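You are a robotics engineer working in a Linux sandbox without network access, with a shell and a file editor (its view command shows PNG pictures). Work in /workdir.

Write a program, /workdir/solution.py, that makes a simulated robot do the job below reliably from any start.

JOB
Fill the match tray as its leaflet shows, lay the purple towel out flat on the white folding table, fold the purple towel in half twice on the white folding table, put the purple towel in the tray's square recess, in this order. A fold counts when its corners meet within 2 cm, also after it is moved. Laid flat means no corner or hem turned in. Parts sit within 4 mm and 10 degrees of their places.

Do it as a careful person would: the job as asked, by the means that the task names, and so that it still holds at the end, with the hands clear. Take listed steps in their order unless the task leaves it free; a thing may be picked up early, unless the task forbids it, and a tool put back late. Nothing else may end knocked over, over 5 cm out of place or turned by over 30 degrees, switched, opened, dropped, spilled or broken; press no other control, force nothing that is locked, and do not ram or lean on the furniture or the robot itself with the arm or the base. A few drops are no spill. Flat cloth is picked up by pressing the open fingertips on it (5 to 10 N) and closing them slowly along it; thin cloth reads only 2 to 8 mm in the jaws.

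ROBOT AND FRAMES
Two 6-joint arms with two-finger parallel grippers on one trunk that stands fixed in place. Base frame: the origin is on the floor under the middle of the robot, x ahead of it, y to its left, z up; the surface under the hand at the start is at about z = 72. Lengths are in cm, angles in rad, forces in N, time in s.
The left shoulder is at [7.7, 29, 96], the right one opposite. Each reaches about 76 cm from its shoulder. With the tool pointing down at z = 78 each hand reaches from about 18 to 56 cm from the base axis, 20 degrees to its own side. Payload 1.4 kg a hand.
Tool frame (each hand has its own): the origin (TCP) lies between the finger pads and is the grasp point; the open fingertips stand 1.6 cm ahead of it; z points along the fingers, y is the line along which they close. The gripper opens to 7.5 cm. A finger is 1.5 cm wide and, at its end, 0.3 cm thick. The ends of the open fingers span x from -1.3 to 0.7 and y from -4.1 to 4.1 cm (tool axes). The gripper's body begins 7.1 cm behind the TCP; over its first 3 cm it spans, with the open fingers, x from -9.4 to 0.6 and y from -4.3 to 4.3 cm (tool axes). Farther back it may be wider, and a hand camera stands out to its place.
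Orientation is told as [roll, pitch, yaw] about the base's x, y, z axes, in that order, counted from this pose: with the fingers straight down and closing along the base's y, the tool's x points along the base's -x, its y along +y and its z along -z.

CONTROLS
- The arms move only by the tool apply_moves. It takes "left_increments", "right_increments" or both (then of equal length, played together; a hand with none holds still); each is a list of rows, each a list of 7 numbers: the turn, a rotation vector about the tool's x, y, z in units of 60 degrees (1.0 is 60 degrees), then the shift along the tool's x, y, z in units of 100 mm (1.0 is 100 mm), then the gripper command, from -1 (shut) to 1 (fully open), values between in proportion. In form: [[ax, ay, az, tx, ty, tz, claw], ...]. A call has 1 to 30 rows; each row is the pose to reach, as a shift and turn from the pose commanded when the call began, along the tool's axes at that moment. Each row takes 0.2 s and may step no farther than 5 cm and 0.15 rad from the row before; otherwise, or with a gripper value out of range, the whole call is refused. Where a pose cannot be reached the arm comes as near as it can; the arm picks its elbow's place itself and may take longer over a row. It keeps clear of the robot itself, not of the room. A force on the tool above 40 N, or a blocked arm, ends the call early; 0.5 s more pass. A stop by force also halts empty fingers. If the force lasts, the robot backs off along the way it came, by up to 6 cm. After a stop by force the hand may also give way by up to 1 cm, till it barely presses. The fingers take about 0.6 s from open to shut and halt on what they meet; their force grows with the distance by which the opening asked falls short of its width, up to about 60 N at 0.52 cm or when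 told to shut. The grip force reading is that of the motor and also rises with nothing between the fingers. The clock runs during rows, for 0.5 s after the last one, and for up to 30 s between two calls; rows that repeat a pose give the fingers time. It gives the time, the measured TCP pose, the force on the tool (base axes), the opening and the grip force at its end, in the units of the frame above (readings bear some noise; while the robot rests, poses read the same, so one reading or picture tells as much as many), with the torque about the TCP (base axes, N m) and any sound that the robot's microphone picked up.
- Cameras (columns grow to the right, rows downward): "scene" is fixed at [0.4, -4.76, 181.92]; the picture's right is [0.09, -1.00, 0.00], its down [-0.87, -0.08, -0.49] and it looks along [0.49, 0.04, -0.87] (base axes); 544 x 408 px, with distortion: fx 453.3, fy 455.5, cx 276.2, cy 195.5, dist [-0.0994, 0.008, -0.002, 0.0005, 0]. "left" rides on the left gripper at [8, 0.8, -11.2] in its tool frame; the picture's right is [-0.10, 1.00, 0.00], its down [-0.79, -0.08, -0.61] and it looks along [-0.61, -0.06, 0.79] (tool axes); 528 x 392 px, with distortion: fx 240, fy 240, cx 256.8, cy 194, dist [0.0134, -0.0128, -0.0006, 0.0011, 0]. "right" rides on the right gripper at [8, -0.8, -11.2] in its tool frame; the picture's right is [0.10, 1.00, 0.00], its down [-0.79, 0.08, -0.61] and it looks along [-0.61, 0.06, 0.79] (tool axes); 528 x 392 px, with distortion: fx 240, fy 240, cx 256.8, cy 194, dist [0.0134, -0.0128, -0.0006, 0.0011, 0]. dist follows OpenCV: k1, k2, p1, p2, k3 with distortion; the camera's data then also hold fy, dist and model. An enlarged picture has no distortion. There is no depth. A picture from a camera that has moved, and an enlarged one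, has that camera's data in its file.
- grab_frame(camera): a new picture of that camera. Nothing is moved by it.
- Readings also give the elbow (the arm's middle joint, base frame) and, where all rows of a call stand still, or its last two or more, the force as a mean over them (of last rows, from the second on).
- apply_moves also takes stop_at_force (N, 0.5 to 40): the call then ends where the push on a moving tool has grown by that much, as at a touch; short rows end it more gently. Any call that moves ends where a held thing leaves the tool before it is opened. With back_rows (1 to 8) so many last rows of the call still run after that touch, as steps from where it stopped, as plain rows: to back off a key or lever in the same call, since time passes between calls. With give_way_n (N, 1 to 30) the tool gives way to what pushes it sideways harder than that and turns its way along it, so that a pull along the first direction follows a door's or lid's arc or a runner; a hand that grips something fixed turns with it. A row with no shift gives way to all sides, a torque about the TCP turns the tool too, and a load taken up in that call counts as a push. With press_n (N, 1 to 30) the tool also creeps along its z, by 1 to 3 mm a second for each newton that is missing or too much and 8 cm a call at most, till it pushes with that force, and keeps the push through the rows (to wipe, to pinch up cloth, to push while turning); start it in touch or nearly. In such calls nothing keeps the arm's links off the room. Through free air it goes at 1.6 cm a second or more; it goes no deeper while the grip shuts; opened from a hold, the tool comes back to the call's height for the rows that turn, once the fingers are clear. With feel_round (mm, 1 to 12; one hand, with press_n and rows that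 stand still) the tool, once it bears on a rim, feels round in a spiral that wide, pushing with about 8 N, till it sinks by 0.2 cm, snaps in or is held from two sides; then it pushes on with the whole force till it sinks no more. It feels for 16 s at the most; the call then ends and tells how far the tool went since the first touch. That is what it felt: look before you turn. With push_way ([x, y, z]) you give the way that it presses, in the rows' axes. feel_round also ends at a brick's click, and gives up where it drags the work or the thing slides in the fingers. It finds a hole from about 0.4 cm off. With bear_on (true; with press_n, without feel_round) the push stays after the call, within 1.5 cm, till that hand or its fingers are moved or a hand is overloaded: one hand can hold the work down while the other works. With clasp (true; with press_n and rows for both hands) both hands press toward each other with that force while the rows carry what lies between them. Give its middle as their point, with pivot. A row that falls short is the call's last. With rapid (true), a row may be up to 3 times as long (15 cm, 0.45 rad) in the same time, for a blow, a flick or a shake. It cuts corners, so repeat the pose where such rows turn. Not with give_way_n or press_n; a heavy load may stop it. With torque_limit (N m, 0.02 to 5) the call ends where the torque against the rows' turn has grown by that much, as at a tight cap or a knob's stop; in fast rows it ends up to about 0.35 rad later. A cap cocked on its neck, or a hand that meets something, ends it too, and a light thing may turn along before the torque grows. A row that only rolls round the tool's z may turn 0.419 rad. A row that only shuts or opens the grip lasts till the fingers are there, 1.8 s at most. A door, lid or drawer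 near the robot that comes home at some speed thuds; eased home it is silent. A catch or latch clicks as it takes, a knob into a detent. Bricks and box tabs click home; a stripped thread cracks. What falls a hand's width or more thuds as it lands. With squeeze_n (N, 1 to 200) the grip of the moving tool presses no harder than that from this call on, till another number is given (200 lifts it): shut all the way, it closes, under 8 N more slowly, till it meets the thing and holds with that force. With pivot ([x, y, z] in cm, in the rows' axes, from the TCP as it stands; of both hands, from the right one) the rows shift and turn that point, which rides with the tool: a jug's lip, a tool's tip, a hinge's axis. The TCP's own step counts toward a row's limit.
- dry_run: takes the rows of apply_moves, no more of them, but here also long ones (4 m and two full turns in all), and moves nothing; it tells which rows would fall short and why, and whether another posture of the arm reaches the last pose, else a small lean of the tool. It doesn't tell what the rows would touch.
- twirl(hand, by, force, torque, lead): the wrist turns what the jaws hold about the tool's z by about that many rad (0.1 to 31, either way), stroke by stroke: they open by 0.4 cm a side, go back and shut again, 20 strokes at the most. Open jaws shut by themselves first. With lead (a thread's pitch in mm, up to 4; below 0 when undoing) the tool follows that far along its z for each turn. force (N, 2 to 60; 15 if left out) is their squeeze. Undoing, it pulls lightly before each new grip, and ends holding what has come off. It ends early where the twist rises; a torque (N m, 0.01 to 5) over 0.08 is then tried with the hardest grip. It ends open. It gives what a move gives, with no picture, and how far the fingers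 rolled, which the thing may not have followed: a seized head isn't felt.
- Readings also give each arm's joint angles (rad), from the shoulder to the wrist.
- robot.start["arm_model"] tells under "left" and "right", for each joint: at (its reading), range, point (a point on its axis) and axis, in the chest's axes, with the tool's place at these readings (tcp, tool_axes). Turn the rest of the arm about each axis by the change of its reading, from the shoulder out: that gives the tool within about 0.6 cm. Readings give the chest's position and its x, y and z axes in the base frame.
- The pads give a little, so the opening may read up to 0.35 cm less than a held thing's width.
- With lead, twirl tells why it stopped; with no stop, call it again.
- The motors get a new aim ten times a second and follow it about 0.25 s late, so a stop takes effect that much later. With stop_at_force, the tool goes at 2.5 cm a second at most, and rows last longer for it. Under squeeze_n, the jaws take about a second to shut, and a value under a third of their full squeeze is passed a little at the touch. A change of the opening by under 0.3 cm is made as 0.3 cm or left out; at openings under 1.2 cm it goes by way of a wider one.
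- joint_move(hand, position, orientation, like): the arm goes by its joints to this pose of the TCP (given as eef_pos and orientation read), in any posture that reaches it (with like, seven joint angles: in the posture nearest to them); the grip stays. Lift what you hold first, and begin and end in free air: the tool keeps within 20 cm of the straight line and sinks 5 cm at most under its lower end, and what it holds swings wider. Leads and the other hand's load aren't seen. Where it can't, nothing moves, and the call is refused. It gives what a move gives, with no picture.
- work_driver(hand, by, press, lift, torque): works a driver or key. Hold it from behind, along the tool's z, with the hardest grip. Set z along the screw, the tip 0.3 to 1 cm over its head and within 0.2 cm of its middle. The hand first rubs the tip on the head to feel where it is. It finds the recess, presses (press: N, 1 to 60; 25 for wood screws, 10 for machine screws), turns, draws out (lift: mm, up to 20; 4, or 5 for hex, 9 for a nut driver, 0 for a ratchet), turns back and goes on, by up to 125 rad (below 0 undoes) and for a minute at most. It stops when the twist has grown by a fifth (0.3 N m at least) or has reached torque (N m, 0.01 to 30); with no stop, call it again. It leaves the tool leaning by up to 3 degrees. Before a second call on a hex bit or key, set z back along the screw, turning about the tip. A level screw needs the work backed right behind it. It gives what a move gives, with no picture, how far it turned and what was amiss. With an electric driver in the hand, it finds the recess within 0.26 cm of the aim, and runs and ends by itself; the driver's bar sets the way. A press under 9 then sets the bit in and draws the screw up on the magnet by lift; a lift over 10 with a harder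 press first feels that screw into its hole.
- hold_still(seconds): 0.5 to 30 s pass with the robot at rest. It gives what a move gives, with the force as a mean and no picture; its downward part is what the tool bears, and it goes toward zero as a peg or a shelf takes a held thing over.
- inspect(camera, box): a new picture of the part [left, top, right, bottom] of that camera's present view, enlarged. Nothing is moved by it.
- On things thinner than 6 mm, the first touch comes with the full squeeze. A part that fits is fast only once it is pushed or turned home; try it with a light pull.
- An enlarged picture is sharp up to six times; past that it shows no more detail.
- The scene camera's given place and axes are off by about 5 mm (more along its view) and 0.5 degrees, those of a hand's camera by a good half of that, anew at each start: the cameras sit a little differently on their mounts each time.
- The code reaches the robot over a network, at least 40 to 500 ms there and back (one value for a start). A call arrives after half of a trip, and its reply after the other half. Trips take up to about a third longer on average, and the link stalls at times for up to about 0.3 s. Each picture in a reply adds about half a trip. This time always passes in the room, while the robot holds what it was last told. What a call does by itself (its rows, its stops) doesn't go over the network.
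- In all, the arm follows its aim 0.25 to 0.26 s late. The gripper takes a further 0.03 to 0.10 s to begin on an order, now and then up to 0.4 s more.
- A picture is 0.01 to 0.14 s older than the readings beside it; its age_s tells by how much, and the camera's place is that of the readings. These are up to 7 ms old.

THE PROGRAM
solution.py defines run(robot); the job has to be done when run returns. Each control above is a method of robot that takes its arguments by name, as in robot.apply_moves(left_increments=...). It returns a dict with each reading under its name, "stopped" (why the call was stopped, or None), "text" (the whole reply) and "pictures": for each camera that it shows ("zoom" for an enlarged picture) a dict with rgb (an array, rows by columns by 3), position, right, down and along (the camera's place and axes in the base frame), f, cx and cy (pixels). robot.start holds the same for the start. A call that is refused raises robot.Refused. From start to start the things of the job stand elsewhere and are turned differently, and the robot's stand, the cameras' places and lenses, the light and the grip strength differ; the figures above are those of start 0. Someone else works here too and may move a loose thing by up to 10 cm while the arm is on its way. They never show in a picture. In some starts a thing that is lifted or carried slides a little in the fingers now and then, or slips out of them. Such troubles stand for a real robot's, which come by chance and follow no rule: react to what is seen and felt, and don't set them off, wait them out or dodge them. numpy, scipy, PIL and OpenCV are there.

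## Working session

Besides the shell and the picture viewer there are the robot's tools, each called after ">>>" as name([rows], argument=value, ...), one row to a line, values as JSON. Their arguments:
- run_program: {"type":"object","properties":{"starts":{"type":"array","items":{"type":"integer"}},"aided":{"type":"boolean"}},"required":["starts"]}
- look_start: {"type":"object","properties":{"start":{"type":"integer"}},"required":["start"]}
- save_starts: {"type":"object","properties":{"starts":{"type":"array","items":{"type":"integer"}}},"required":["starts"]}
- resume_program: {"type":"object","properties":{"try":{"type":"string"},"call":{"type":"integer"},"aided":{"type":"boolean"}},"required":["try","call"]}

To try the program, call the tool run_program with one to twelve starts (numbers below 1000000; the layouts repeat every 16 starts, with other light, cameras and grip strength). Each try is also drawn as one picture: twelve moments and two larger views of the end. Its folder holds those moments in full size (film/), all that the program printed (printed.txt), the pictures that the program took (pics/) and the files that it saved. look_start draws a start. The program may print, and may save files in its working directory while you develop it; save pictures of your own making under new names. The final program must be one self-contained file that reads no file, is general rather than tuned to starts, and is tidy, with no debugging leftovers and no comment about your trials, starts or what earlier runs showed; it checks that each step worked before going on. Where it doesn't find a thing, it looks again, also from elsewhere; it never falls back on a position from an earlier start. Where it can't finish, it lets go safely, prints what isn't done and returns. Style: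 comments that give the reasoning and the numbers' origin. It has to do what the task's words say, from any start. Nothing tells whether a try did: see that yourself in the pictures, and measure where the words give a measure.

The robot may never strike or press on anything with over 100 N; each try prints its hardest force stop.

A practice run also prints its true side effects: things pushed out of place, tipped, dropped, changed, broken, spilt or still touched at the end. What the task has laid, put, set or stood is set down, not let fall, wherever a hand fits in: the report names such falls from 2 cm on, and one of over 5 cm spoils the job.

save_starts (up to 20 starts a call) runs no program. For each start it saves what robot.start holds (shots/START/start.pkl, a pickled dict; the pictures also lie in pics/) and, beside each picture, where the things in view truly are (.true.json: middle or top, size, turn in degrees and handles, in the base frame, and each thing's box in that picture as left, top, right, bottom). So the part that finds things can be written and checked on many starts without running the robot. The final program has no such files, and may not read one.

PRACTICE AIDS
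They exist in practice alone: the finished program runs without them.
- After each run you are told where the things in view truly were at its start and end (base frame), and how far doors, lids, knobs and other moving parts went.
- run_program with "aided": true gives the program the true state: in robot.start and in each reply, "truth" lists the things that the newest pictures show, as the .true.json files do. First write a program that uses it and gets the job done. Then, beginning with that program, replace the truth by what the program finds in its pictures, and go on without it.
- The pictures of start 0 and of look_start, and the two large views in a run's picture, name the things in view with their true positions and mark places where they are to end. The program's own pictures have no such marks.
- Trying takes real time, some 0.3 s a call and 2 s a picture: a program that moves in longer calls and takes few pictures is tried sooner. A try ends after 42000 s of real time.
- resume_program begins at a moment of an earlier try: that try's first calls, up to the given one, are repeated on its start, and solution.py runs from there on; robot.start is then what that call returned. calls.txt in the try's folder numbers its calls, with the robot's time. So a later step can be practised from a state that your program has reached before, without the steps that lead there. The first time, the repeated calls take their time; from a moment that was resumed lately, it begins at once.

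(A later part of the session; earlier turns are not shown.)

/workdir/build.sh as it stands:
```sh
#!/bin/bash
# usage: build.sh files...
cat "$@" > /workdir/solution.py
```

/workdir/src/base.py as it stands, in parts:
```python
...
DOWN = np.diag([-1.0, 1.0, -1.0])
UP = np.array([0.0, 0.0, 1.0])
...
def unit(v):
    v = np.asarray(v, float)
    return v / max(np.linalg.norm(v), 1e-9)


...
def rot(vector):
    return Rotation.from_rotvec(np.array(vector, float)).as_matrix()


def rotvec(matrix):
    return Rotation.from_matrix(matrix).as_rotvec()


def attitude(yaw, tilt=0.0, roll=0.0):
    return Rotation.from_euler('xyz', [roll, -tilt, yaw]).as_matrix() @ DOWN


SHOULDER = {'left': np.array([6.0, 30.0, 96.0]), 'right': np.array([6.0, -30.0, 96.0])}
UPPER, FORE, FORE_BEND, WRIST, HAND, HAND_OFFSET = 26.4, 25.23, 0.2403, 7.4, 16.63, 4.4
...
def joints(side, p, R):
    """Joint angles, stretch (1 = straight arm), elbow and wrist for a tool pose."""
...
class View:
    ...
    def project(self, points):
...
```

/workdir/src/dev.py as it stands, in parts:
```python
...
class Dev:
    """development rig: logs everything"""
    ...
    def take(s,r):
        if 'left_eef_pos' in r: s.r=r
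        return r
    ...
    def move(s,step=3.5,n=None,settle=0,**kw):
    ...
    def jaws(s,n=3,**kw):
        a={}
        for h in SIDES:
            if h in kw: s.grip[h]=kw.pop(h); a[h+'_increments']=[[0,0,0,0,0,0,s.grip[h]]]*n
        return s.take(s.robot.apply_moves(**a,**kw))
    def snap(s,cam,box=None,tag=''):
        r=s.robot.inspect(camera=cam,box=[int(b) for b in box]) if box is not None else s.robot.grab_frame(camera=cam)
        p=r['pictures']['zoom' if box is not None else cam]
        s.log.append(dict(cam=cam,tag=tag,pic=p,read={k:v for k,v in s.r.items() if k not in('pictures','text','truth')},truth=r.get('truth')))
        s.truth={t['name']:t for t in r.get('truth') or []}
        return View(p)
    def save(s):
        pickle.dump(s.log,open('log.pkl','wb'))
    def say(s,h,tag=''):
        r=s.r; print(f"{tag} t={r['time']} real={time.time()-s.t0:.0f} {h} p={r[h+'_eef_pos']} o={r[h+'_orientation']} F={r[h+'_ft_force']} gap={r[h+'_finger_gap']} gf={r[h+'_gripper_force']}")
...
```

```bash
cd /workdir; ls runs; for r in runs/00[456]*; do head -1 $r/printed.txt; tail -1 $r/printed.txt; done; cat runs/004*/printed.txt
```

```text
002_start1
003_start9
004_start0
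004_start3
004_start9
[ 39.5 -29.9  72.9] 1798626164.1836472
1798626453.4307847
[ 34.5 -19.9  72.9] 1798626163.607611
1798626378.294534
[ 39.5 -29.9  72.9] 1798626159.9236493
1798626432.2629936
[ 39.5 -29.9  72.9] 1798626164.1836472
err [-0.59  0.19  0.14] [ 0.23  0.4  -0.17] [ 0.09  0.1  -0.09] [0.23 0.11 0.11] F [-2.1, 0.7, -0.8] t 4.9 9
err [0.61 0.05 0.22] [ 0.17 -1.6   0.  ] [0.16 0.03 0.13] [0. 0. 0.] F [-1.8, -0.3, -0.1] t 7.8 17
err [-0.32 -0.08 -0.53] [-0.16  1.88 -0.16] [-0.2  -0.09 -0.82] [-0.28  1.02  0.1 ] F [1.9, -0.1, 0.3] t 11.1 25
err [-0.16  0.04  1.12] [-0.22 -0.99  0.23] [-0.02 -0.06  0.08] [-0.11 -0.47  0.14] F [-3.1, 0.1, 0.2] t 14.0 32
err [ 0.73 -0.02  0.15] [ 0.77 -1.21  0.22] [ 0.4  -0.06  0.09] [ 0.28 -0.3   0.07] F [-0.2, 0.3, 0.1] t 17.3 41
err [-1.42  0.06 -1.29] [-1.15  3.2  -0.91] [-0.03  0.25  0.09] [-0.11 -0.13  0.14] F [-1.6, 0.2, -0.1] t 20.6 48
err [ 0.65 -0.23  0.39] [ 0.78 -0.81  0.67] [ 0.06 -0.14  0.08] [ 0.11 -0.18 -0.14] F [2.5, 0.2, -0.4] t 23.6 55
err [-0.14 -0.01 -0.12] [-0.1   0.26 -0.06] [-0.16 -0.03 -0.14] [-0.15  0.26 -0.09] F [1.2, 0.0, -0.7] t 26.7 62
err [ 0.45 -0.07  1.25] [-0.51 -2.28  0.12] [ 0.14  0.06 -0.04] [-0.23  0.02 -0.02] F [1.6, 0.2, 1.2] t 30.0 72
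err [-0.52 -0.11 -0.82] [ 0.32  2.39 -0.88] [0.08 0.05 0.05] [ 0.5  -0.49  0.1 ] F [1.8, 0.8, 0.1] t 35.2 87
err [-0.08  0.36  0.03] [-0.11 -0.02  1.28] [ 0.   -0.06 -0.02] [-0.23 -0.04 -0.1 ] F [-1.2, 0.1, -0.7] t 42.9 105
err [ 0.07 -0.5  -0.03] [-0.47  0.39 -1.29] [-0.09 -0.02  0.  ] [-0.42  0.06 -0.06] F [2.0, -0.8, -0.5] t 49.4 121
err [ 0.47  0.57 -0.11] [ 1.45 -1.19  1.45] [-0.06  0.04  0.01] [ 0.   -0.11  0.  ] F [0.8, -0.8, -0.4] t 53.3 130
err [-0.13 -0.09  0.27] [ 0.12  0.69 -0.12] [-0.06 -0.05  0.03] [-0.17  0.17 -0.11] F [0.9, -1.1, -0.9] t 56.2 137
err [-0.08 -0.27  0.19] [ 0.23 -1.37 -0.22] [0.09 0.09 0.07] [-0.27 -0.08  0.12] F [-0.6, -1.0, -0.6] t 59.6 145
err [ 0.05  0.26 -0.16] [-0.54  0.66 -0.52] [-0.13 -0.19 -0.13] [-0.34  0.61 -0.29] F [2.1, 0.3, -0.3] t 63.7 155
err [-0.73 -0.1   0.74] [ 0.69 -0.32  0.73] [ 0.23  0.12 -0.05] [ 0.22 -0.36  0.14] F [-1.6, -1.6, -0.4] t 67.5 165
err [ 0.43 -0.06 -0.46] [-1.38 -0.39 -0.81] [-0.02 -0.01 -0.01] [0.11 0.29 0.29] F [2.5, 0.3, 0.2] t 71.2 173
err [-0.12  0.02  0.61] [ 0.22 -0.96  0.23] [-0.02  0.   -0.03] [0.11 0.18 0.26] F [-2.0, 0.1, -0.6] t 74.3 180
0 0.1 [-0.03 -0.02 -0.15] ; 0 0.1 [ 0.08  0.01 -0.11] ; 0 0.1 [ 0.11 -0.03 -0.02] ; 0 -0.1 [0.04 0.   0.03] ; 0 -0.1 [ 0.    0.   -0.02] ; 0 -0.1 [ 0.04 -0.04  0.02] ; 0 0.3 [ 0.    0.   -0.12] ; 0 -0.3 [ 0.   -0.01 -0.02] ; 
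1 0.1 [-0.01  0.03 -0.03] ; 1 0.1 [0.   0.03 0.02] ; 1 0.1 [ 0.    0.04 -0.01] ; 1 -0.1 [ 0.   -0.06 -0.01] ; 1 -0.1 [-0.02 -0.05  0.01] ; 1 -0.1 [ 0.   -0.01 -0.01] ; 1 0.3 [-0.01  0.14  0.02] ; 1 -0.3 [-0.01 -0.13 -0.04] ; 
2 0.1 [ 0.01 -0.02  0.04] ; 2 0.1 [-0.02  0.03 -0.04] ; 2 0.1 [0.   0.01 0.02] ; 2 -0.1 [ 0.    0.   -0.01] ; 2 -0.1 [ 0.   -0.05 -0.02] ; 2 -0.1 [-0.01  0.   -0.01] ; 2 0.3 [0.   0.03 0.04] ; 2 -0.3 [ 0.   -0.04 -0.06] ; 
 t=109.0 real=265 left p=[35.27, 34.95, 80.02] o=[0.0, -0.007, 0.0] F=[-0.7, 0.0, -0.5] gap=7.5 gf=0.1
 t=111.7 real=272 left p=[35.36, 34.95, 79.98] o=[0.0, -0.007, 0.005] F=[-1.7, -0.7, -0.1] gap=3.79 gf=0.0
 t=114.5 real=279 left p=[35.38, 34.96, 79.98] o=[0.0, -0.007, 0.003] F=[0.0, 0.5, 0.0] gap=1.91 gf=0.1
 t=117.3 real=286 left p=[35.39, 34.96, 79.98] o=[0.0, -0.009, 0.003] F=[-0.8, -0.6, 0.3] gap=0.0 gf=46.0
1798626453.4307847
[ 34.5 -19.9  72.9] 1798626163.607611
err [-0.21  0.07 -0.18] [ 0.11  0.92 -0.  ] [ 0.01  0.08 -0.03] [ 0.17  0.11 -0.  ] F [1.5, 0.6, -1.3] t 4.3 9
err [0.28 0.02 0.62] [ 0.4  -1.38 -0.11] [ 0.1  -0.03  0.02] [ 0.   -0.29  0.17] F [-2.1, -0.1, -0.1] t 6.2 14
err [-0.39  0.11 -0.41] [-0.39  1.42  0.02] [-0.05  0.   -0.33] [-0.22  0.62  0.06] F [1.1, -0.3, 0.2] t 8.2 19
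err [0.49 0.03 1.28] [ 0.33 -1.79 -0.02] [ 0.05  0.   -0.01] [-0.17 -0.13  0.07] F [-2.7, -0.2, -0.4] t 10.1 24
err [-0.29 -0.35 -0.57] [ 0.39 -0.01 -0.01] [ 0.11 -0.05  0.  ] [ 0.17  0.22 -0.07] F [-3.2, -1.1, -0.8] t 12.1 31
err [-0.03 -0.33 -0.58] [-1.22  1.31 -0.43] [ 0.   -0.02  0.06] [-0.28 -0.01  0.04] F [1.9, 0.0, 0.1] t 14.3 37
err [0.14 0.31 0.85] [ 1.05 -2.01  0.59] [-0.19  0.11 -0.25] [0.17 0.5  0.22] F [-0.5, -0.3, 0.3] t 16.2 42
err [ 0.02 -0.15 -0.6 ] [-0.35  1.81 -0.31] [-0.1   0.13 -0.12] [-0.1  -0.02 -0.06] F [1.0, 0.2, -0.1] t 18.3 47
err [0.18 0.11 0.94] [-0.51 -2.28 -0.06] [ 0.04  0.06 -0.01] [ 0.    0.3  -0.23] F [-2.5, -0.2, -0.4] t 20.6 53
err [-0.12 -0.38 -0.6 ] [-0.25  1.56 -0.31] [-0.13 -0.01  0.06] [0.42 0.1  0.21] F [1.4, 0.2, -0.5] t 24.6 64
err [-0.04  0.35 -0.14] [0.37 0.18 0.7 ] [-0.04  0.13  0.07] [ 0.05 -0.28  0.3 ] F [1.8, 0.9, 0.6] t 31.1 80
err [ 0.22 -0.57 -0.02] [-0.92 -0.12 -1.52] [ 0.07 -0.03 -0.01] [-0.14 -0.01 -0.14] F [-0.1, 0.0, -0.8] t 36.7 92
err [ 0.08  0.24 -0.02] [ 1.32 -0.62  1.21] [-0.14  0.09 -0.03] [0.4 0.  0. ] F [-0.2, 0.4, -0.6] t 39.5 99
err [-0.1   0.06  0.27] [-0.4   0.86 -0.28] [-0.04 -0.01 -0.01] [-0.17  0.11 -0.11] F [1.5, 0.1, 0.8] t 41.3 104
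err [-0.06 -0.42  0.45] [ 0.19 -1.16  0.18] [-0.12  0.08 -0.04] [-0.09  0.09 -0.17] F [-1.5, -1.2, -0.7] t 43.6 110
err [ 0.    0.31 -0.42] [-0.58  0.76 -0.12] [ 0.16 -0.11 -0.02] [-0.27 -0.1   0.05] F [0.6, 0.0, 0.0] t 46.4 118
err [-0.14 -0.25  0.68] [ 1.1  -0.57  0.59] [ 0.19  0.08 -0.05] [ 0.32 -0.14 -0.14] F [-0.3, -0.1, -0.3] t 49.2 125
err [ 0.21  0.38 -0.21] [-1.61 -0.16 -0.52] [0.07 0.03 0.  ] [-0.    0.29  0.06] F [1.5, 0.7, 0.1] t 51.6 132
err [-0.44 -0.23  0.42] [ 0.28 -0.96  0.04] [ 0.07 -0.05 -0.02] [ 0.06 -0.22  0.1 ] F [-1.8, -0.2, 0.4] t 53.6 137
0 0.1 [-0.07 -0.06 -0.27] ; 0 0.1 [ 0.02 -0.05 -0.05] ; 0 0.1 [ 0.01 -0.1  -0.2 ] ; 0 -0.1 [0.01 0.01 0.01] ; 0 -0.1 [ 0.   -0.01  0.03] ; 0 -0.1 [-0.01  0.02 -0.02] ; 0 0.3 [ 0.   -0.03 -0.03] ; 0 -0.3 [0.01 0.   0.05] ; 
1 0.1 [-0.03  0.11 -0.03] ; 1 0.1 [-0.01  0.03 -0.01] ; 1 0.1 [-0.03  0.08  0.  ] ; 1 -0.1 [ 0.03 -0.11  0.01] ; 1 -0.1 [ 0.   -0.05  0.  ] ; 1 -0.1 [-0.1  -0.09 -0.07] ; 1 0.3 [-0.06  0.19 -0.06] ; 1 -0.3 [-0.06 -0.19 -0.06] ; 
2 0.1 [-0.01  0.01 -0.01] ; 2 0.1 [ 0.   -0.01  0.01] ; 2 0.1 [0.   0.01 0.  ] ; 2 -0.1 [0.   0.01 0.  ] ; 2 -0.1 [ 0.   -0.02 -0.01] ; 2 -0.1 [ 0.01  0.02 -0.01] ; 2 0.3 [-0.01  0.06  0.04] ; 2 -0.3 [ 0.01 -0.03 -0.04] ; 
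 t=77.9 real=199 left p=[35.1, 34.95, 79.87] o=[0.0, -0.007, 0.0] F=[-0.4, -0.1, 0.9] gap=7.5 gf=0.0
 t=79.4 real=205 left p=[35.11, 34.94, 79.87] o=[0.002, -0.007, -0.002] F=[-0.6, 0.3, 1.3] gap=3.81 gf=0.0
 t=81.0 real=209 left p=[35.12, 34.94, 79.84] o=[0.0, -0.007, -0.002] F=[-1.9, 0.3, -1.2] gap=1.9 gf=0.0
 t=82.5 real=213 left p=[35.15, 34.94, 79.84] o=[0.002, -0.005, -0.002] F=[-1.4, 0.0, 0.1] gap=0.0 gf=45.3
1798626378.294534
[ 39.5 -29.9  72.9] 1798626159.9236493
err [-0.66  0.08  0.29] [-0.23  0.57 -0.11] [ 0.03 -0.02 -0.06] [-0.11 -0.11 -0.11] F [-1.4, 0.9, 0.2] t 5.8 12
err [0.39 0.08 0.03] [-0.11 -1.38 -0.  ] [ 0.18 -0.02  0.05] [-0.    0.11  0.11] F [-1.5, 0.6, -0.9] t 8.3 19
err [ 0.03  0.01 -0.4 ] [0.28 1.19 0.07] [-0.12  0.02 -0.6 ] [0.11 0.91 0.03] F [1.6, 0.6, 0.2] t 11.0 27
err [0.16 0.   1.19] [ 0.17 -1.33  0.05] [ 0.    0.   -0.02] [ 0.11 -0.13  0.14] F [-2.8, -0.4, -0.6] t 13.5 34
err [ 0.24 -0.11  0.03] [ 0.39 -0.7   0.39] [ 0.05 -0.01  0.01] [-0.17 -0.3  -0.22] F [-1.2, -0.6, 0.1] t 16.2 41
err [ 0.01 -0.14  0.08] [-0.88  0.39 -0.75] [ 0.05 -0.04  0.13] [-0.11  0.1  -0.26] F [2.1, 0.0, 1.3] t 19.2 48
err [-0.44  0.24 -0.94] [0.93 1.6  0.93] [-0.23  0.02 -0.53] [-0.    0.5   0.11] F [2.4, -0.8, -0.6] t 21.9 54
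err [ 0.11 -0.03  0.23] [-0.05 -0.31 -0.14] [-0.03 -0.1   0.06] [-0.1  -0.08 -0.17] F [1.7, -0.4, -0.1] t 24.5 63
err [ 0.31 -0.02  1.18] [-0.28 -1.7   0.09] [ 0.09 -0.15 -0.14] [-0.23 -0.21 -0.19] F [-3.5, 0.5, 0.2] t 27.5 70
err [-0.35  0.05 -0.84] [ 0.25  1.99 -0.7 ] [-0.2   0.11  0.04] [ 0.49  0.15 -0.07] F [1.7, 0.4, 0.1] t 32.2 81
err [0.1  0.29 0.  ] [0.   0.   1.68] [-0.02  0.05  0.02] [0.   0.   0.19] F [1.8, 0.8, -0.1] t 39.5 97
err [ 0.   -0.6  -0.11] [-0.8  -0.09 -1.96] [0.05 0.01 0.01] [-0.09 -0.33 -0.06] F [1.1, 0.7, -0.3] t 45.7 112
err [0.5  0.38 0.03] [ 0.99 -0.9   1.5 ] [0.01 0.11 0.01] [0.17 0.   0.23] F [1.2, 0.3, -0.7] t 49.2 123
err [-0.37 -0.11  0.33] [-0.4   0.86 -0.28] [-0.17 -0.12  0.11] [-0.23  0.12 -0.23] F [0.9, 0.3, 0.7] t 51.7 130
err [-0.09 -0.02  0.3 ] [ 0.24 -1.67 -0.16] [ 0.15  0.03 -0.07] [-0.03  0.25 -0.23] F [-2.1, 0.4, -0.9] t 54.6 137
err [-0.04  0.25 -0.3 ] [-0.33  0.91  0.11] [-0.01 -0.14 -0.18] [-0.23  0.65 -0.18] F [-0.2, -0.1, -1.9] t 58.1 146
err [-0.26 -0.15  0.89] [ 0.58 -0.59  0.61] [ 0.06 -0.06  0.04] [-0.   -0.03 -0.08] F [1.2, 0.6, 0.5] t 61.6 155
err [ 0.67  0.21 -0.62] [-1.09 -0.62 -0.58] [-0.08 -0.03  0.01] [0.4 0.  0. ] F [1.1, 0.0, 0.2] t 64.7 162
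err [-0.29 -0.05  0.58] [ 0.22 -0.39  0.06] [-0.04  0.07  0.01] [0.11 0.07 0.26] F [-2.2, -0.8, -1.0] t 67.4 169
0 0.1 [-0.09 -0.03 -0.36] ; 0 0.1 [ 0.04  0.03 -0.16] ; 0 0.1 [0.14 0.06 0.06] ; 0 -0.1 [ 0.   -0.03 -0.04] ; 0 -0.1 [0.   0.01 0.01] ; 0 -0.1 [-0.13  0.02 -0.09] ; 0 0.3 [ 0.03 -0.02 -0.01] ; 0 -0.3 [-0.01 -0.04  0.02] ; 
1 0.1 [-0.01  0.07 -0.02] ; 1 0.1 [0.   0.04 0.  ] ; 1 0.1 [-0.01  0.08 -0.02] ; 1 -0.1 [0.01 0.03 0.01] ; 1 -0.1 [-0.01 -0.12 -0.02] ; 1 -0.1 [-0.02 -0.08  0.  ] ; 1 0.3 [0.02 0.17 0.  ] ; 1 -0.3 [-0.03 -0.22 -0.03] ; 
2 0.1 [0.01 0.04 0.02] ; 2 0.1 [0.   0.01 0.  ] ; 2 0.1 [0.   0.   0.01] ; 2 -0.1 [ 0.   -0.01 -0.02] ; 2 -0.1 [0. 0. 0.] ; 2 -0.1 [0.01 0.05 0.  ] ; 2 0.3 [ 0.01 -0.03  0.05] ; 2 -0.3 [-0.06 -0.05 -0.06] ; 
 t=97.9 real=251 left p=[35.16, 34.93, 79.85] o=[0.002, -0.002, 0.0] F=[-0.6, -0.2, 0.1] gap=7.49 gf=0.2
 t=100.2 real=258 left p=[35.24, 34.94, 79.84] o=[0.0, -0.004, 0.002] F=[-1.0, -0.1, -0.1] gap=3.8 gf=0.1
 t=102.6 real=264 left p=[35.28, 34.9, 79.84] o=[0.002, -0.005, 0.0] F=[-0.9, 0.5, -0.1] gap=1.9 gf=0.1
 t=104.9 real=270 left p=[35.29, 34.89, 79.83] o=[0.002, -0.005, 0.005] F=[-0.7, -0.7, -0.1] gap=0.0 gf=45.6
1798626432.2629936
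```

```bash
cd /workdir
python3 -c "
import cv2,numpy as np,pickle
L=pickle.load(open('runs/004_start0/log.pkl','rb'))
ims=[cv2.resize(L[i]['pic']['rgb'][:,:,::-1],(528,392)) for i in (0,3,7,9,16,19,20,24,26)]
cv2.imwrite('tmp/a.png',np.vstack([np.hstack(ims[i:i+3]) for i in (0,3,6)]))"
```

```text
(no output)
```

View /workdir/tmp/a.png

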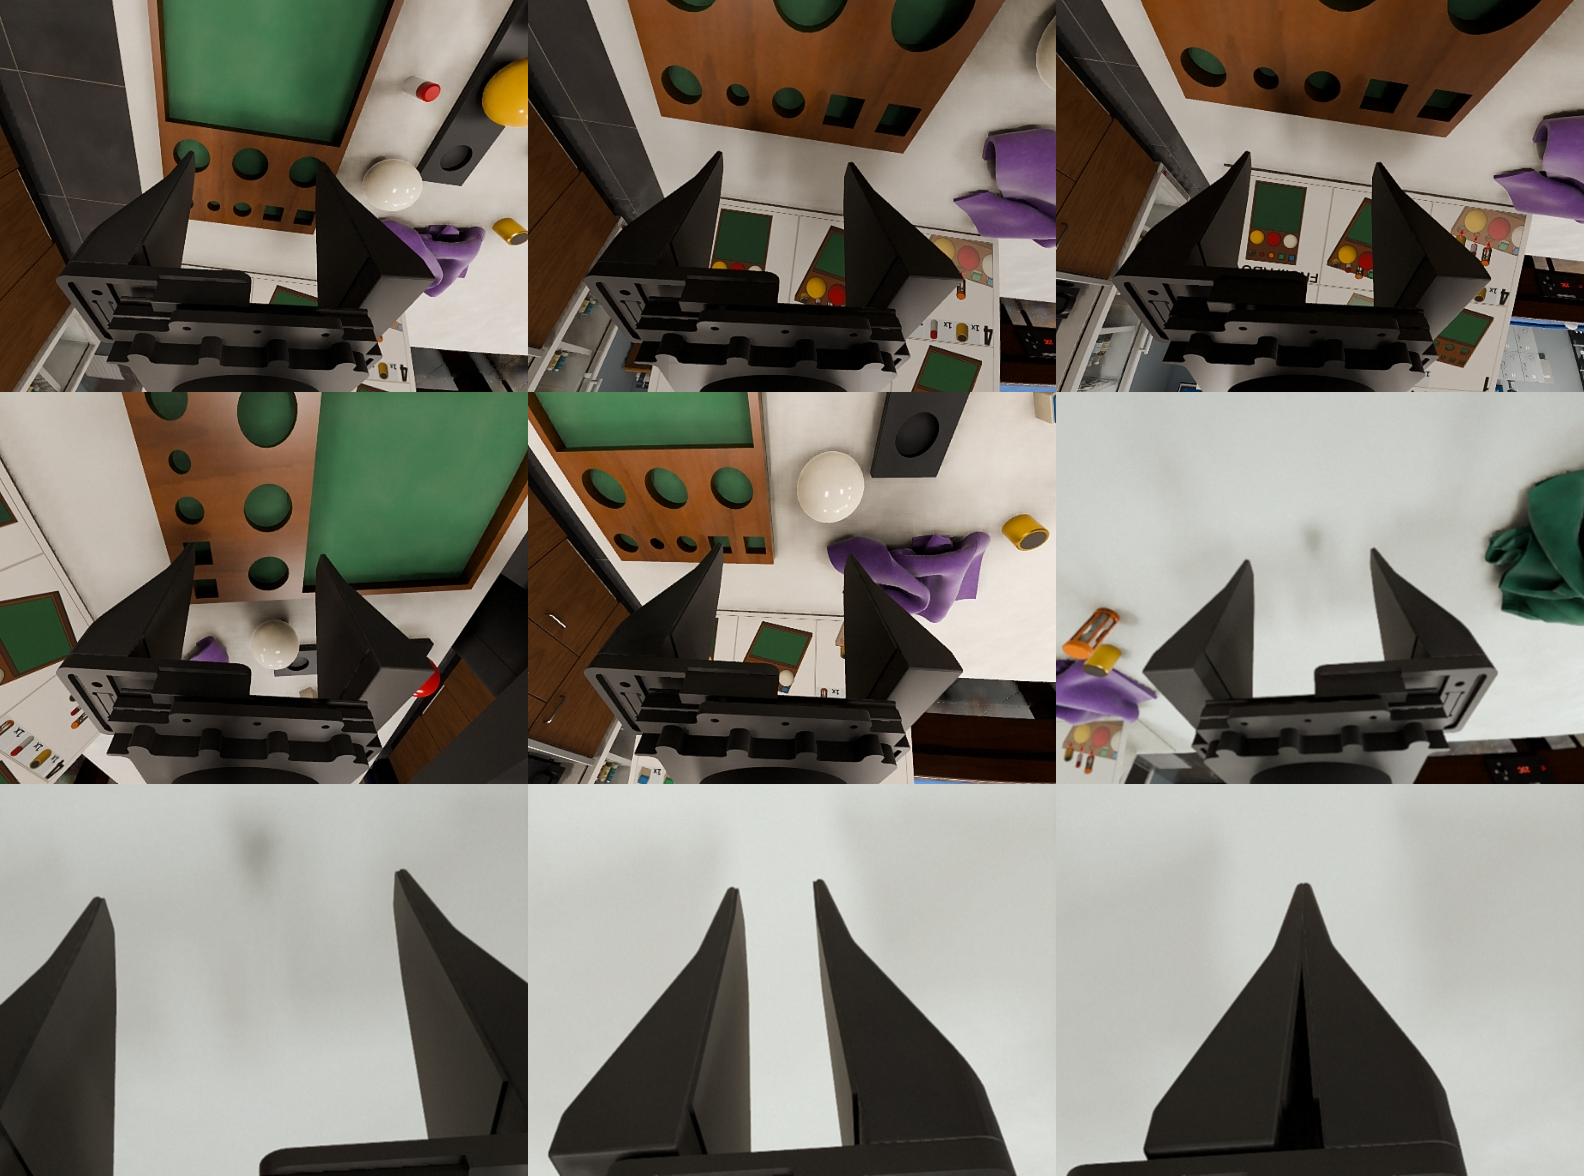

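```bash
cd /workdir; cat > tmp/tf.py <<'E'
exec(open('/workdir/src/base.py').read())
import pickle, copy
from scipy.optimize import least_squares
np.set_printoptions(precision=2,suppress=True,linewidth=170)
G0=np.array([3.0,9.8,-16.0, 6.8,7.0,2.15, 13.8, 8.5,4.1,-0.2,-4.1,-8.3, 1.3,1.3,0.9,1.5])
def edges(G):
    P=[];N=[];K=[]
    def seg(a,b,n,k,step=.5):
        a=np.array(a);b=np.array(b);m=max(3,int(round(np.linalg.norm(b-a)/step/4))*4)
        for t in (np.arange(m)+.7)/(m+.4): P.append(a+(b-a)*t);N.append(n);K.append(k)
    def rect(u0,u1,v0,v1,s,k,step):
        seg((u0,v0),(u0,v1),(s,0),k,step);seg((u1,v0),(u1,v1),(-s,0),k,step);seg((u0,v0),(u1,v0),(0,s),k,step);seg((u0,v1),(u1,v1),(0,-s),k,step)
    def circ(u,v,r,m):
        for a in np.arange(m)*2*np.pi/m:
            d=np.array([np.cos(a),np.sin(a)]);P.append(np.array([u,v])+r*d);N.append(-d);K.append(0)
    rect(-16.8,16.8,-10.6,10.6,-1,1,.6);rect(G[2],G[0],-G[1],G[1],1,0,.6)
    for v in(-G[4],0,G[4]):circ(G[3],v,G[5],28)
    for v in G[7:9]:rect(G[6]-G[12],G[6]+G[12],v-G[12],v+G[12],1,0,.33)
    for v,r in zip(G[9:12],G[13:16]):circ(G[6],v,r,20)
    return np.c_[np.array(P),np.full(len(P),73.8)],np.c_[np.array(N,float),np.zeros(len(P))],np.array(K)
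def moved(v,x):
    w=copy.copy(v);w.R=rot(x[:3])@v.R;w.c=v.c+x[3:6];return w
def woodness(rgb):
    f=rgb.astype('f4')+6;r,g,b=f[...,0],f[...,1],f[...,2]
    return np.clip((r/g-1.15)/.25,0,1)*np.clip((g/b-1.15)/.25,0,1)*np.clip((r-45)/20,0,1)
def samp(im,uv): return cv2.remap(im,uv[...,0].astype('f4'),uv[...,1].astype('f4'),cv2.INTER_LINEAR,borderMode=cv2.BORDER_CONSTANT)
def fit(v,c,G,show=None):
    P,N,K=edges(G);P=P+[c[0],c[1],0]
    W=cv2.GaussianBlur(woodness(v.rgb),(0,0),2)
    a=v.project(P-N*.35);b=v.project(P+N*.45)
    H,Wd=W.shape
    sh=np.stack(np.meshgrid(np.arange(-40,41,2),np.arange(-40,41,2)),-1).reshape(-1,1,2)
    best=None
    for ang in(-.06,-.03,0,.03,.06):
      for sc in (.94,1,1.06):
        w=moved(v,np.r_[v.R[:,2]*ang,v.R[:,2]*(sc-1)*18]);a=w.project(P-N*.35);b=w.project(P+N*.45)
        s=(samp(W,a+sh)-samp(W,b+sh)).sum(1);i=s.argmax()
        if best is None or s[i]>best[0]:best=(s[i],ang,sh[i,0],sc)
    x=np.r_[v.R[:,2]*best[1]+v.R@np.array([best[2][1],-best[2][0],0])/v.K[0,0],v.R[:,2]*(best[3]-1)*18]
    f=cv2.GaussianBlur(v.rgb.astype('f4'),(0,0),.6);W=woodness(v.rgb)
    for rng in(12,8,5,3,2.5):
        w=moved(v,x);uv=w.project(P);T=np.cross(N,UP);t=w.project(P+T*.05)-uv;n=np.c_[t[:,1],-t[:,0]];n/=np.linalg.norm(n,axis=1,keepdims=True)
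        n*=np.sign(((w.project(P+N*.05)-uv)*n).sum(1))[:,None]
        s=np.arange(-rng,rng+.01,.25);q=uv[:,None]+n[:,None]*s[None,:,None]
        d=samp(f,q+n[:,None]*.6)-samp(f,q-n[:,None]*.6)
        g=np.where(K[:,None]==1,d[...,2],-d[...,0])*(samp(W,q-n[:,None]*2.5)>.5)
        i=g.argmax(1);ok=(g.max(1)>8)&(i>0)&(i<len(s)-1)&(uv>5).all(1)&(uv<[Wd-5,H-5]).all(1)&~((K==1)&(((w.c-P)*N).sum(1)>0))
        m=q[np.arange(len(P)),i]
        r=least_squares(lambda x:np.r_[((moved(v,x).project(P[ok])-m[ok])*n[ok]).sum(1),x[:3]/.1,x[3:]/2],x,loss='cauchy',f_scale=max(.4,rng/6));x=r.x
    res=r.fun[:-6]
    if show:
        im=cv2.resize(v.rgb[:,:,::-1],None,fx=2,fy=2)
        for p,o in zip(moved(v,x).project(P),ok): cv2.circle(im,tuple(int(k*2+.5) for k in p),1,(0,255,0) if o else (0,0,255),-1)
        cv2.imwrite(show,im)
    idx=np.where(ok)[0][abs(res)<1]
    return x,np.median(abs(res)),idx,m[idx],n[idx]
if __name__=='__main__':
  out=[]
  for s,c in((0,(39.5,-29.9)),(3,(34.5,-19.9)),(9,(39.5,-29.9))):
    L=[l for l in pickle.load(open(f'runs/004_start{s}/log.pkl','rb')) if l['tag']=='pose']
    for k,l in enumerate(L):
        v=View(l['pic']);x,e,idx,m,n=fit(v,c,G0,'tmp/a.png' if (s,k)==(0,9) else None)
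        p=np.array(l['read']['right_eef_pos']);R=Rotation.from_euler('xyz',l['read']['right_orientation']).as_matrix()@DOWN
        dt=x[3:]+(rot(x[:3])-np.eye(3))@(p-v.c)
        print(s,k,p.round(0),np.degrees(l['read']['right_orientation']).round(0),'rot',np.degrees(x[:3]),'tcp',dt,'e%.2f'%e,len(idx),'mnt',(v.c-p)@R)
        out.append((s,k,v,c,x,idx,m,n,l['read']))
  pickle.dump([(o[0],o[1],o[2].__dict__,*o[3:]) for o in out],open('tmp/fits.pkl','wb'))
E
python3 tmp/tf.py | awk 'NR<=19 || NR%2==0'
```

```text
0 0 [ 40. -30.  88.] [0. 0. 0.] rot [-2.01  2.63  2.68] tcp [0.53 0.09 0.08] e0.24 335 mnt [  8.04  -0.67 -11.17]
0 1 [ 46. -30.  88.] [0. 0. 0.] rot [-2.1   2.39  2.59] tcp [0.56 0.23 0.04] e0.22 308 mnt [  8.07  -0.76 -11.13]
0 2 [ 51. -30.  87.] [ -0. -14.   0.] rot [-2.56  2.39  2.07] tcp [ 0.16  0.17 -0.26] e0.23 242 mnt [  8.06  -0.72 -11.17]
0 3 [ 53. -30.  82.] [ -0. -15.   0.] rot [-2.67  2.29  2.  ] tcp [ 0.22  0.15 -0.15] e0.24 218 mnt [  8.06  -0.68 -11.18]
0 4 [ 54. -23.  82.] [  0. -15.   0.] rot [-3.01  2.08  1.89] tcp [ 0.29 -0.33 -0.2 ] e0.22 190 mnt [  8.06  -0.71 -11.17]
0 5 [ 53. -37.  82.] [ -0. -15.   0.] rot [-2.15  2.7   1.93] tcp [ 0.17  0.35 -0.21] e0.25 227 mnt [  7.95  -0.83 -11.2 ]
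0 6 [ 54. -30.  82.] [  0. -15.  -0.] rot [-2.41  2.46  1.88] tcp [ 0.21 -0.11 -0.26] e0.23 217 mnt [  8.07  -0.71 -11.16]
0 7 [ 53. -30.  82.] [ -0. -30.   0.] rot [-2.83  2.64  1.22] tcp [ 0.25 -0.13 -0.45] e0.24 196 mnt [  8.01  -0.69 -11.18]
0 8 [ 54. -30.  82.] [-0. -5.  0.] rot [-2.35  2.2   2.28] tcp [ 0.22 -0.04 -0.08] e0.24 233 mnt [  8.08  -0.76 -11.17]
0 9 [ 48. -30.  84.] [-0. -1. 80.] rot [-1.89  2.65  2.31] tcp [ 0.19  0.33 -0.09] e0.24 268 mnt [  7.93  -0.68 -11.12]
0 10 [ 48. -30.  84.] [  0.  -0. -80.] rot [-1.78  3.27  2.67] tcp [-0.09 -0.22 -0.27] e0.24 328 mnt [  8.01  -0.8  -11.17]
0 11 [ 47. -30.  84.] [ -0. -10.  40.] rot [-2.38  2.41  1.98] tcp [ 0.31  0.13 -0.16] e0.24 285 mnt [  8.01  -0.68 -11.15]
0 12 [ 39. -30.  84.] [ 0. -0.  0.] rot [-1.9   2.48  2.77] tcp [0.61 0.1  0.  ] e0.25 299 mnt [  8.02  -0.72 -11.13]
0 13 [ 33. -30.  84.] [-0.  0. -0.] rot [-1.86  2.61  2.68] tcp [ 0.52 -0.05  0.05] e0.23 313 mnt [  8.03  -0.72 -11.15]
0 14 [ 40. -22.  92.] [ -0.  -0. -20.] rot [-2.66  2.2   2.46] tcp [ 0.61 -0.47 -0.06] e0.24 365 mnt [  8.07  -0.71 -11.15]
0 15 [ 39. -38.  92.] [-0.  1. 20.] rot [-1.26  2.74  2.6 ] tcp [0.49 0.5  0.04] e0.23 300 mnt [  8.02  -0.68 -11.18]
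0 16 [ 45. -16.  88.] [  0. -10. -10.] rot [-3.75  2.14  2.16] tcp [ 0.56 -0.6  -0.22] e0.25 301 mnt [  8.06  -0.68 -11.19]
0 17 [ 39. -30.  88.] [0. 0. 0.] rot [-2.12  2.44  2.7 ] tcp [0.58 0.   0.01] e0.24 327 mnt [  8.06  -0.72 -11.16]
0 18 [ 39. -30.  88.] [ 0. 15.  0.] rot [-1.45  2.32  3.12] tcp [0.75 0.02 0.18] e0.24 314 mnt [  8.06  -0.7  -11.15]
3 0 [ 35. -20.  88.] [0. 0. 0.] rot [-0.11 -0.19 -0.44] tcp [-0.03 -0.18  0.63] e0.25 307 mnt [  8.07  -0.62 -11.14]
3 2 [ 46. -20.  88.] [ -0. -14.   0.] rot [-0.07 -0.51 -0.27] tcp [-0.45 -0.13  0.52] e0.24 225 mnt [  8.07  -0.66 -11.17]
3 4 [ 49. -13.  82.] [  0. -15.  -0.] rot [-0.09 -0.63 -0.57] tcp [-0.29 -0.4   0.57] e0.26 187 mnt [  8.07  -0.67 -11.16]
3 6 [ 48. -20.  82.] [  0. -14.   0.] rot [-0.06 -0.51 -0.53] tcp [-0.3  -0.31  0.57] e0.25 212 mnt [  8.05  -0.68 -11.17]
3 8 [ 49. -20.  82.] [ 0. -5. -0.] rot [-0.3  -0.81 -0.37] tcp [-0.19 -0.15  0.63] e0.26 212 mnt [  8.04  -0.67 -11.18]
3 10 [ 42. -20.  84.] [  0.   0. -80.] rot [-0.29  0.21 -0.16] tcp [-0.07  0.05  0.58] e0.25 276 mnt [  8.11  -0.8  -11.14]
3 12 [ 34. -20.  84.] [0. 0. 0.] rot [-0.33 -0.37 -0.51] tcp [ 0.03 -0.2   0.61] e0.25 297 mnt [  8.06  -0.67 -11.15]
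3 14 [ 34. -12.  92.] [ -0.   0. -20.] rot [-0.46 -0.43 -0.55] tcp [ 0.02 -0.23  0.62] e0.24 351 mnt [  8.1   -0.68 -11.13]
3 16 [40. -6. 88.] [  0. -10. -10.] rot [-0.61 -0.18 -0.77] tcp [-0.06 -0.27  0.38] e0.26 271 mnt [  8.13  -0.67 -11.16]
3 18 [ 35. -20.  88.] [ 0. 15.  0.] rot [-0.47 -0.64 -0.32] tcp [ 0.28 -0.14  0.57] e0.26 275 mnt [  8.03  -0.67 -11.14]
9 1 [ 46. -30.  88.] [0. 0. 0.] rot [ 0.03 -1.19  4.06] tcp [ 0.06 -0.03  0.4 ] e0.24 328 mnt [  8.06  -0.66 -11.11]
9 3 [ 54. -30.  82.] [  0. -15.   0.] rot [-0.87 -1.44  3.91] tcp [-0.27 -0.06  0.47] e0.24 218 mnt [  8.06  -0.64 -11.19]
9 5 [ 54. -37.  82.] [ -0. -15.  -0.] rot [-1.18 -1.34  3.79] tcp [-0.29 -0.05  0.49] e0.25 227 mnt [  8.05  -0.65 -11.15]
9 7 [ 53. -30.  82.] [ -0. -30.  -0.] rot [-1.88 -1.16  3.4 ] tcp [-0.44 -0.19  0.47] e0.25 189 mnt [  8.04  -0.63 -11.19]
9 9 [ 47. -30.  84.] [ 0. -0. 80.] rot [ 0.24 -0.76  3.77] tcp [ 0.23 -0.04  0.36] e0.25 284 mnt [  7.95  -0.71 -11.19]
9 11 [ 48. -30.  84.] [ -0. -10.  40.] rot [-0.52 -1.36  3.67] tcp [ 0.02 -0.32  0.41] e0.25 289 mnt [  7.98  -0.65 -11.13]
9 13 [ 33. -30.  84.] [-0.  0. -0.] rot [ 0.12 -1.15  4.14] tcp [-0.04 -0.01  0.42] e0.23 337 mnt [  8.06  -0.66 -11.16]
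9 15 [ 39. -38.  92.] [ 0.  1. 20.] rot [ 0.21 -0.99  4.16] tcp [ 0.03 -0.09  0.34] e0.24 313 mnt [  8.05  -0.71 -11.1 ]
9 17 [ 39. -30.  88.] [0. 0. 0.] rot [ 0.13 -1.37  4.12] tcp [ 0.05 -0.09  0.41] e0.24 346 mnt [  8.06  -0.65 -11.12]
```

```bash
cd /workdir; cat >> src/base.py <<'E'


def forward(side, q):
    """Tool pose for joint angles as joints() counts them."""
    turn = rot([0, 0, q[0]])
    a, b, c = q[1], q[1] + q[2] - FORE_BEND, q[1] + q[2] + q[3]
    r = 2.0 + UPPER * math.sin(a) + FORE * math.sin(b) + WRIST * math.sin(c)
    h = UPPER * math.cos(a) + FORE * math.cos(b) + WRIST * math.cos(c)
    R = turn @ rot([0, c, 0]) @ rot([-q[4], 0, 0]) @ rot([0, 0, q[5]])
    return SHOULDER[side] + turn @ [r, 0, h] + HAND * R[:, 2] + HAND_OFFSET * R[:, 0], R


def read_joints(side, reading):
    a = np.array(reading[side + '_joint angles'], float)[[0, 1, 3, 4, 5, 6]]
    a[4] -= math.pi / 2
    return a * ([-1, 1, 1, 1, 1, -1] if side == 'left' else [1, 1, 1, 1, -1, 1])
E
cat > tmp/tf2.py <<'E'
import sys; sys.path.insert(0,'/workdir/tmp')
from tf import *
F=pickle.load(open('tmp/fits.pkl','rb'))
def mk(d):
    v=View.__new__(View);v.__dict__=d;return v
# geometry
G=G0.copy();X=[f[4] for f in F]
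def res1(f,x,P,prior=False):
    v=mk(f[2]);return ((moved(v,x).project(P[f[5]]+[*f[3],0])-f[6])*f[7]).sum(1)
P0=edges(G0)[0];dP=[]
for i in range(len(G0)):
    g=G0.copy();g[i]+=1e-3;dP.append((edges(g)[0]-P0)/1e-3)
dP=np.array(dP)
for it in range(6):
    r=least_squares(lambda g:np.concatenate([res1(f,x,P0+np.tensordot(g-G0,dP,1)) for f,x in zip(F,X)]),G);G=r.x
    P=P0+np.tensordot(G-G0,dP,1)
    X=[least_squares(lambda x:res1(f,x,P),x).x for f,x in zip(F,X)]
print(G.round(3),r.fun.std())
for s in (0,3,9):
    D=[(f,x) for f,x in zip(F,X) if f[0]==s]
    Q=[];C=[];
    for f,x in D:
        rd=f[8];q=read_joints('right',rd);p,R=forward('right',q);v=mk(f[2]);w=moved(v,x)
        Q.append(q);C.append((w.c,w.R,v.c,v.R))
    M=[((c[2]-forward('right',q)[0])@forward('right',q)[1],forward('right',q)[1].T@c[3]) for q,c in zip(Q,C)]
    m0=np.mean([m[0] for m in M],0);MR=M[0][1]
    print(s,'mount',m0,np.std([m[0] for m in M],0),'fk-read',np.std([forward('right',q)[0]-f[8]['right_eef_pos'] for q,(f,x) in zip(Q,D)],0))
    def model(t,full=False):
        o=[]
        for q,c in zip(Q,C):
            p,R=forward('right',q+t[:6]);cc=p+R@(m0+t[6:9]);RR=R@rot(t[9:12])@MR
            tcp_true=c[0]-c[1]@MR.T@rot(t[9:12]).T@(m0+t[6:9])
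            o.append(np.r_[(tcp_true-p),np.degrees(rotvec(c[1]@RR.T))])
        o=np.array(o)
        return o if full else np.r_[(o/[.1,.1,.1,.3,.3,.3]).ravel(),t[:6]/.05,t[6:9]/.2,t[9:12]/.005]
    r=least_squares(model,np.zeros(12));print('  dq deg',np.degrees(r.x[:6]),'mount',r.x[6:9],np.degrees(r.x[9:]),'rms',model(r.x,True).std(0))
    if s==0:print(model(r.x,True))
E
python3 tmp/tf2.py
```

```text
[  2.97   9.79 -16.01   6.8    7.01   2.17  13.81   8.52   4.11  -0.2   -4.11  -8.31   1.28   1.25   0.85   1.46] 0.24628977933387503
0 mount [  8.04  -0.7  -11.16] [0.04 0.04 0.03] fk-read [0.02 0.03 0.03]
  dq deg [ 0.69  2.12 -2.81  3.29 -1.76 -1.73] mount [-0.66  0.15 -0.08] [ 0.27 -0.04 -0.07] rms [0.12 0.22 0.1  0.18 0.26 0.14]
[[-0.08  0.23 -0.06  0.01 -0.04  0.14]
 [ 0.15  0.22  0.08  0.13 -0.23  0.11]
 [-0.05  0.1  -0.07 -0.17  0.22  0.06]
 [-0.02  0.08  0.13 -0.22  0.14  0.03]
 [ 0.16 -0.38  0.03 -0.28  0.58 -0.1 ]
 [ 0.12  0.16  0.15  0.05  0.01  0.02]
 [ 0.01 -0.13 -0.01  0.03  0.22 -0.05]
 [-0.09 -0.18 -0.11 -0.13  0.28 -0.09]
 [ 0.19 -0.11  0.17 -0.16  0.17 -0.16]
 [ 0.24 -0.21 -0.03  0.15  0.54 -0.31]
 [-0.03  0.34  0.05 -0.21  0.22 -0.17]
 [ 0.07 -0.2  -0.   -0.11  0.38 -0.22]
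 [-0.01  0.21 -0.07  0.22 -0.15  0.21]
 [-0.2   0.14 -0.18  0.18  0.02  0.07]
 [ 0.09 -0.16 -0.07 -0.1  -0.33 -0.12]
 [-0.02  0.38 -0.1   0.21 -0.12  0.  ]
 [ 0.09 -0.33  0.   -0.48  0.1   0.  ]
 [-0.04  0.09 -0.1  -0.07 -0.22  0.15]
 [ 0.22  0.13  0.15  0.02 -0.36  0.17]]
3 mount [  8.07  -0.67 -11.15] [0.05 0.04 0.02] fk-read [0.02 0.03 0.02]
  dq deg [-0.16  0.05 -0.01  0.04 -0.02  0.35] mount [ 0.18 -0.08 -0.56] [ 0.14 -0.39  0.04] rms [0.07 0.1  0.05 0.14 0.2  0.15]
9 mount [  8.07  -0.69 -11.15] [0.05 0.06 0.03] fk-read [0.02 0.04 0.03]
  dq deg [ 0.25 -0.63  1.33 -1.55  0.12 -3.76] mount [ 0.16 -0.02 -0.54] [ 0.01 -0.27 -0.03] rms [0.07 0.08 0.06 0.15 0.2  0.13]
```

```bash
cd /workdir
cat > tmp/e2.py <<'E'
def zoom_at(d,pt,half,tag=''):
    v=View(d.robot.start['pictures']['scene']);u=v.project(np.array(pt,float));s=half*v.K[0,0]/np.linalg.norm(v.c-pt)
    b=[max(0,u[0]-s*1.33),max(0,u[1]-s),min(544,u[0]+s*1.33),min(408,u[1]+s)]
    return d.snap('scene',b,tag)
def run(robot):
    d=Dev(robot);rad=math.radians
    T={t['name']:t for t in robot.start['truth']}
    sc=View(robot.start['pictures']['scene'])
    if sc.c[1]<-50:
        p=np.array([35,-25,92.]);y=-unit(sc.c-p);z=unit(-UP-(-UP@y)*y);R=np.c_[np.cross(y,z),y,z]
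        d.move(right=(p,R,-1),settle=2);zoom_at(d,p-R[:,2]*10,14);zoom_at(d,p-R[:,2]*3,7)
        p=np.array([30,-40,90.]);x=unit(sc.c-p);z=unit(-UP-(-UP@x)*x);R=np.c_[x,np.cross(z,x),z]
        d.move(right=(p,R,1),settle=2);zoom_at(d,p-R[:,2]*10,14);zoom_at(d,p-R[:,2]*3,7)
        d.save();return
    d.move(left=([25,35,98],attitude(0)),right=([25,-35,98],attitude(0)))
    tw=T['purple towel'];zoom_at(d,tw['centre'],12)
    c=np.array(tw['own_corners'][3]);c=c+1.8*unit((np.array(tw['centre'])-c)*[1,1,0])
    yaw=math.atan2(c[1]-30,c[0]-6);R=attitude(yaw,rad(35))
    d.move(left=([*c[:2],80],R,0.3),settle=1);d.snap('left')
    d.move(left=([*c[:2],74.5],R),settle=1);d.say('left');d.snap('left')
    d.move(left=([*c[:2],72.2],R),n=5);d.say('left','down');d.snap('left')
    d.take(robot.apply_moves(left_increments=[[0,0,0,0,0,0,float(g)] for g in np.linspace(.3,-1,10)]+[[0,0,0,0,0,0,-1]]*2));d.grip['left']=-1;d.say('left','shut');d.snap('left')
    d.move(left=([c[0]-3,c[1]+3,90],R),step=2);d.say('left','up');d.snap('left');d.snap('scene')
    d.move(left=([48,22,112],attitude(0,rad(45))),step=2);d.say('left','up');d.snap('left');zoom_at(d,[48,22,92],28);print(d.truth.get('purple towel'))
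    d.move(left=([52,22,100],attitude(0,rad(30))),step=2)
    d.move(left=([25,22,76],attitude(0,rad(0))),step=2);d.say('left');zoom_at(d,[42,22,72],25);print(d.truth.get('purple towel'))
    d.jaws(left=0);d.move(left=([25,35,98],attitude(0)));zoom_at(d,[42,22,72],25);print(d.truth.get('purple towel'));d.say('left')
    d.save()
E
./build.sh src/base.py src/dev.py tmp/e2.py
cat > tmp/sheet.py <<'E'
import sys,cv2,numpy as np,pickle
L=pickle.load(open(sys.argv[1]+'/log.pkl','rb'))
idx=eval(sys.argv[2]) if len(sys.argv)>2 else range(len(L))
n=int(sys.argv[3]) if len(sys.argv)>3 else 3
w=min(544,1632//n);h=w*3//4
ims=[]
for i in idx:
    im=cv2.resize(L[i]['pic']['rgb'][:,:,::-1],(w,h),interpolation=cv2.INTER_AREA);cv2.putText(im,f"{i} {L[i]['tag']}",(4,16),0,.55,(0,255,255),2);ims.append(im)
while len(ims)%n: ims.append(ims[0]*0)
cv2.imwrite('/workdir/tmp/a.png',np.vstack([np.hstack(ims[i:i+n]) for i in range(0,len(ims),n)]))
E
```

```text
(no output)
```

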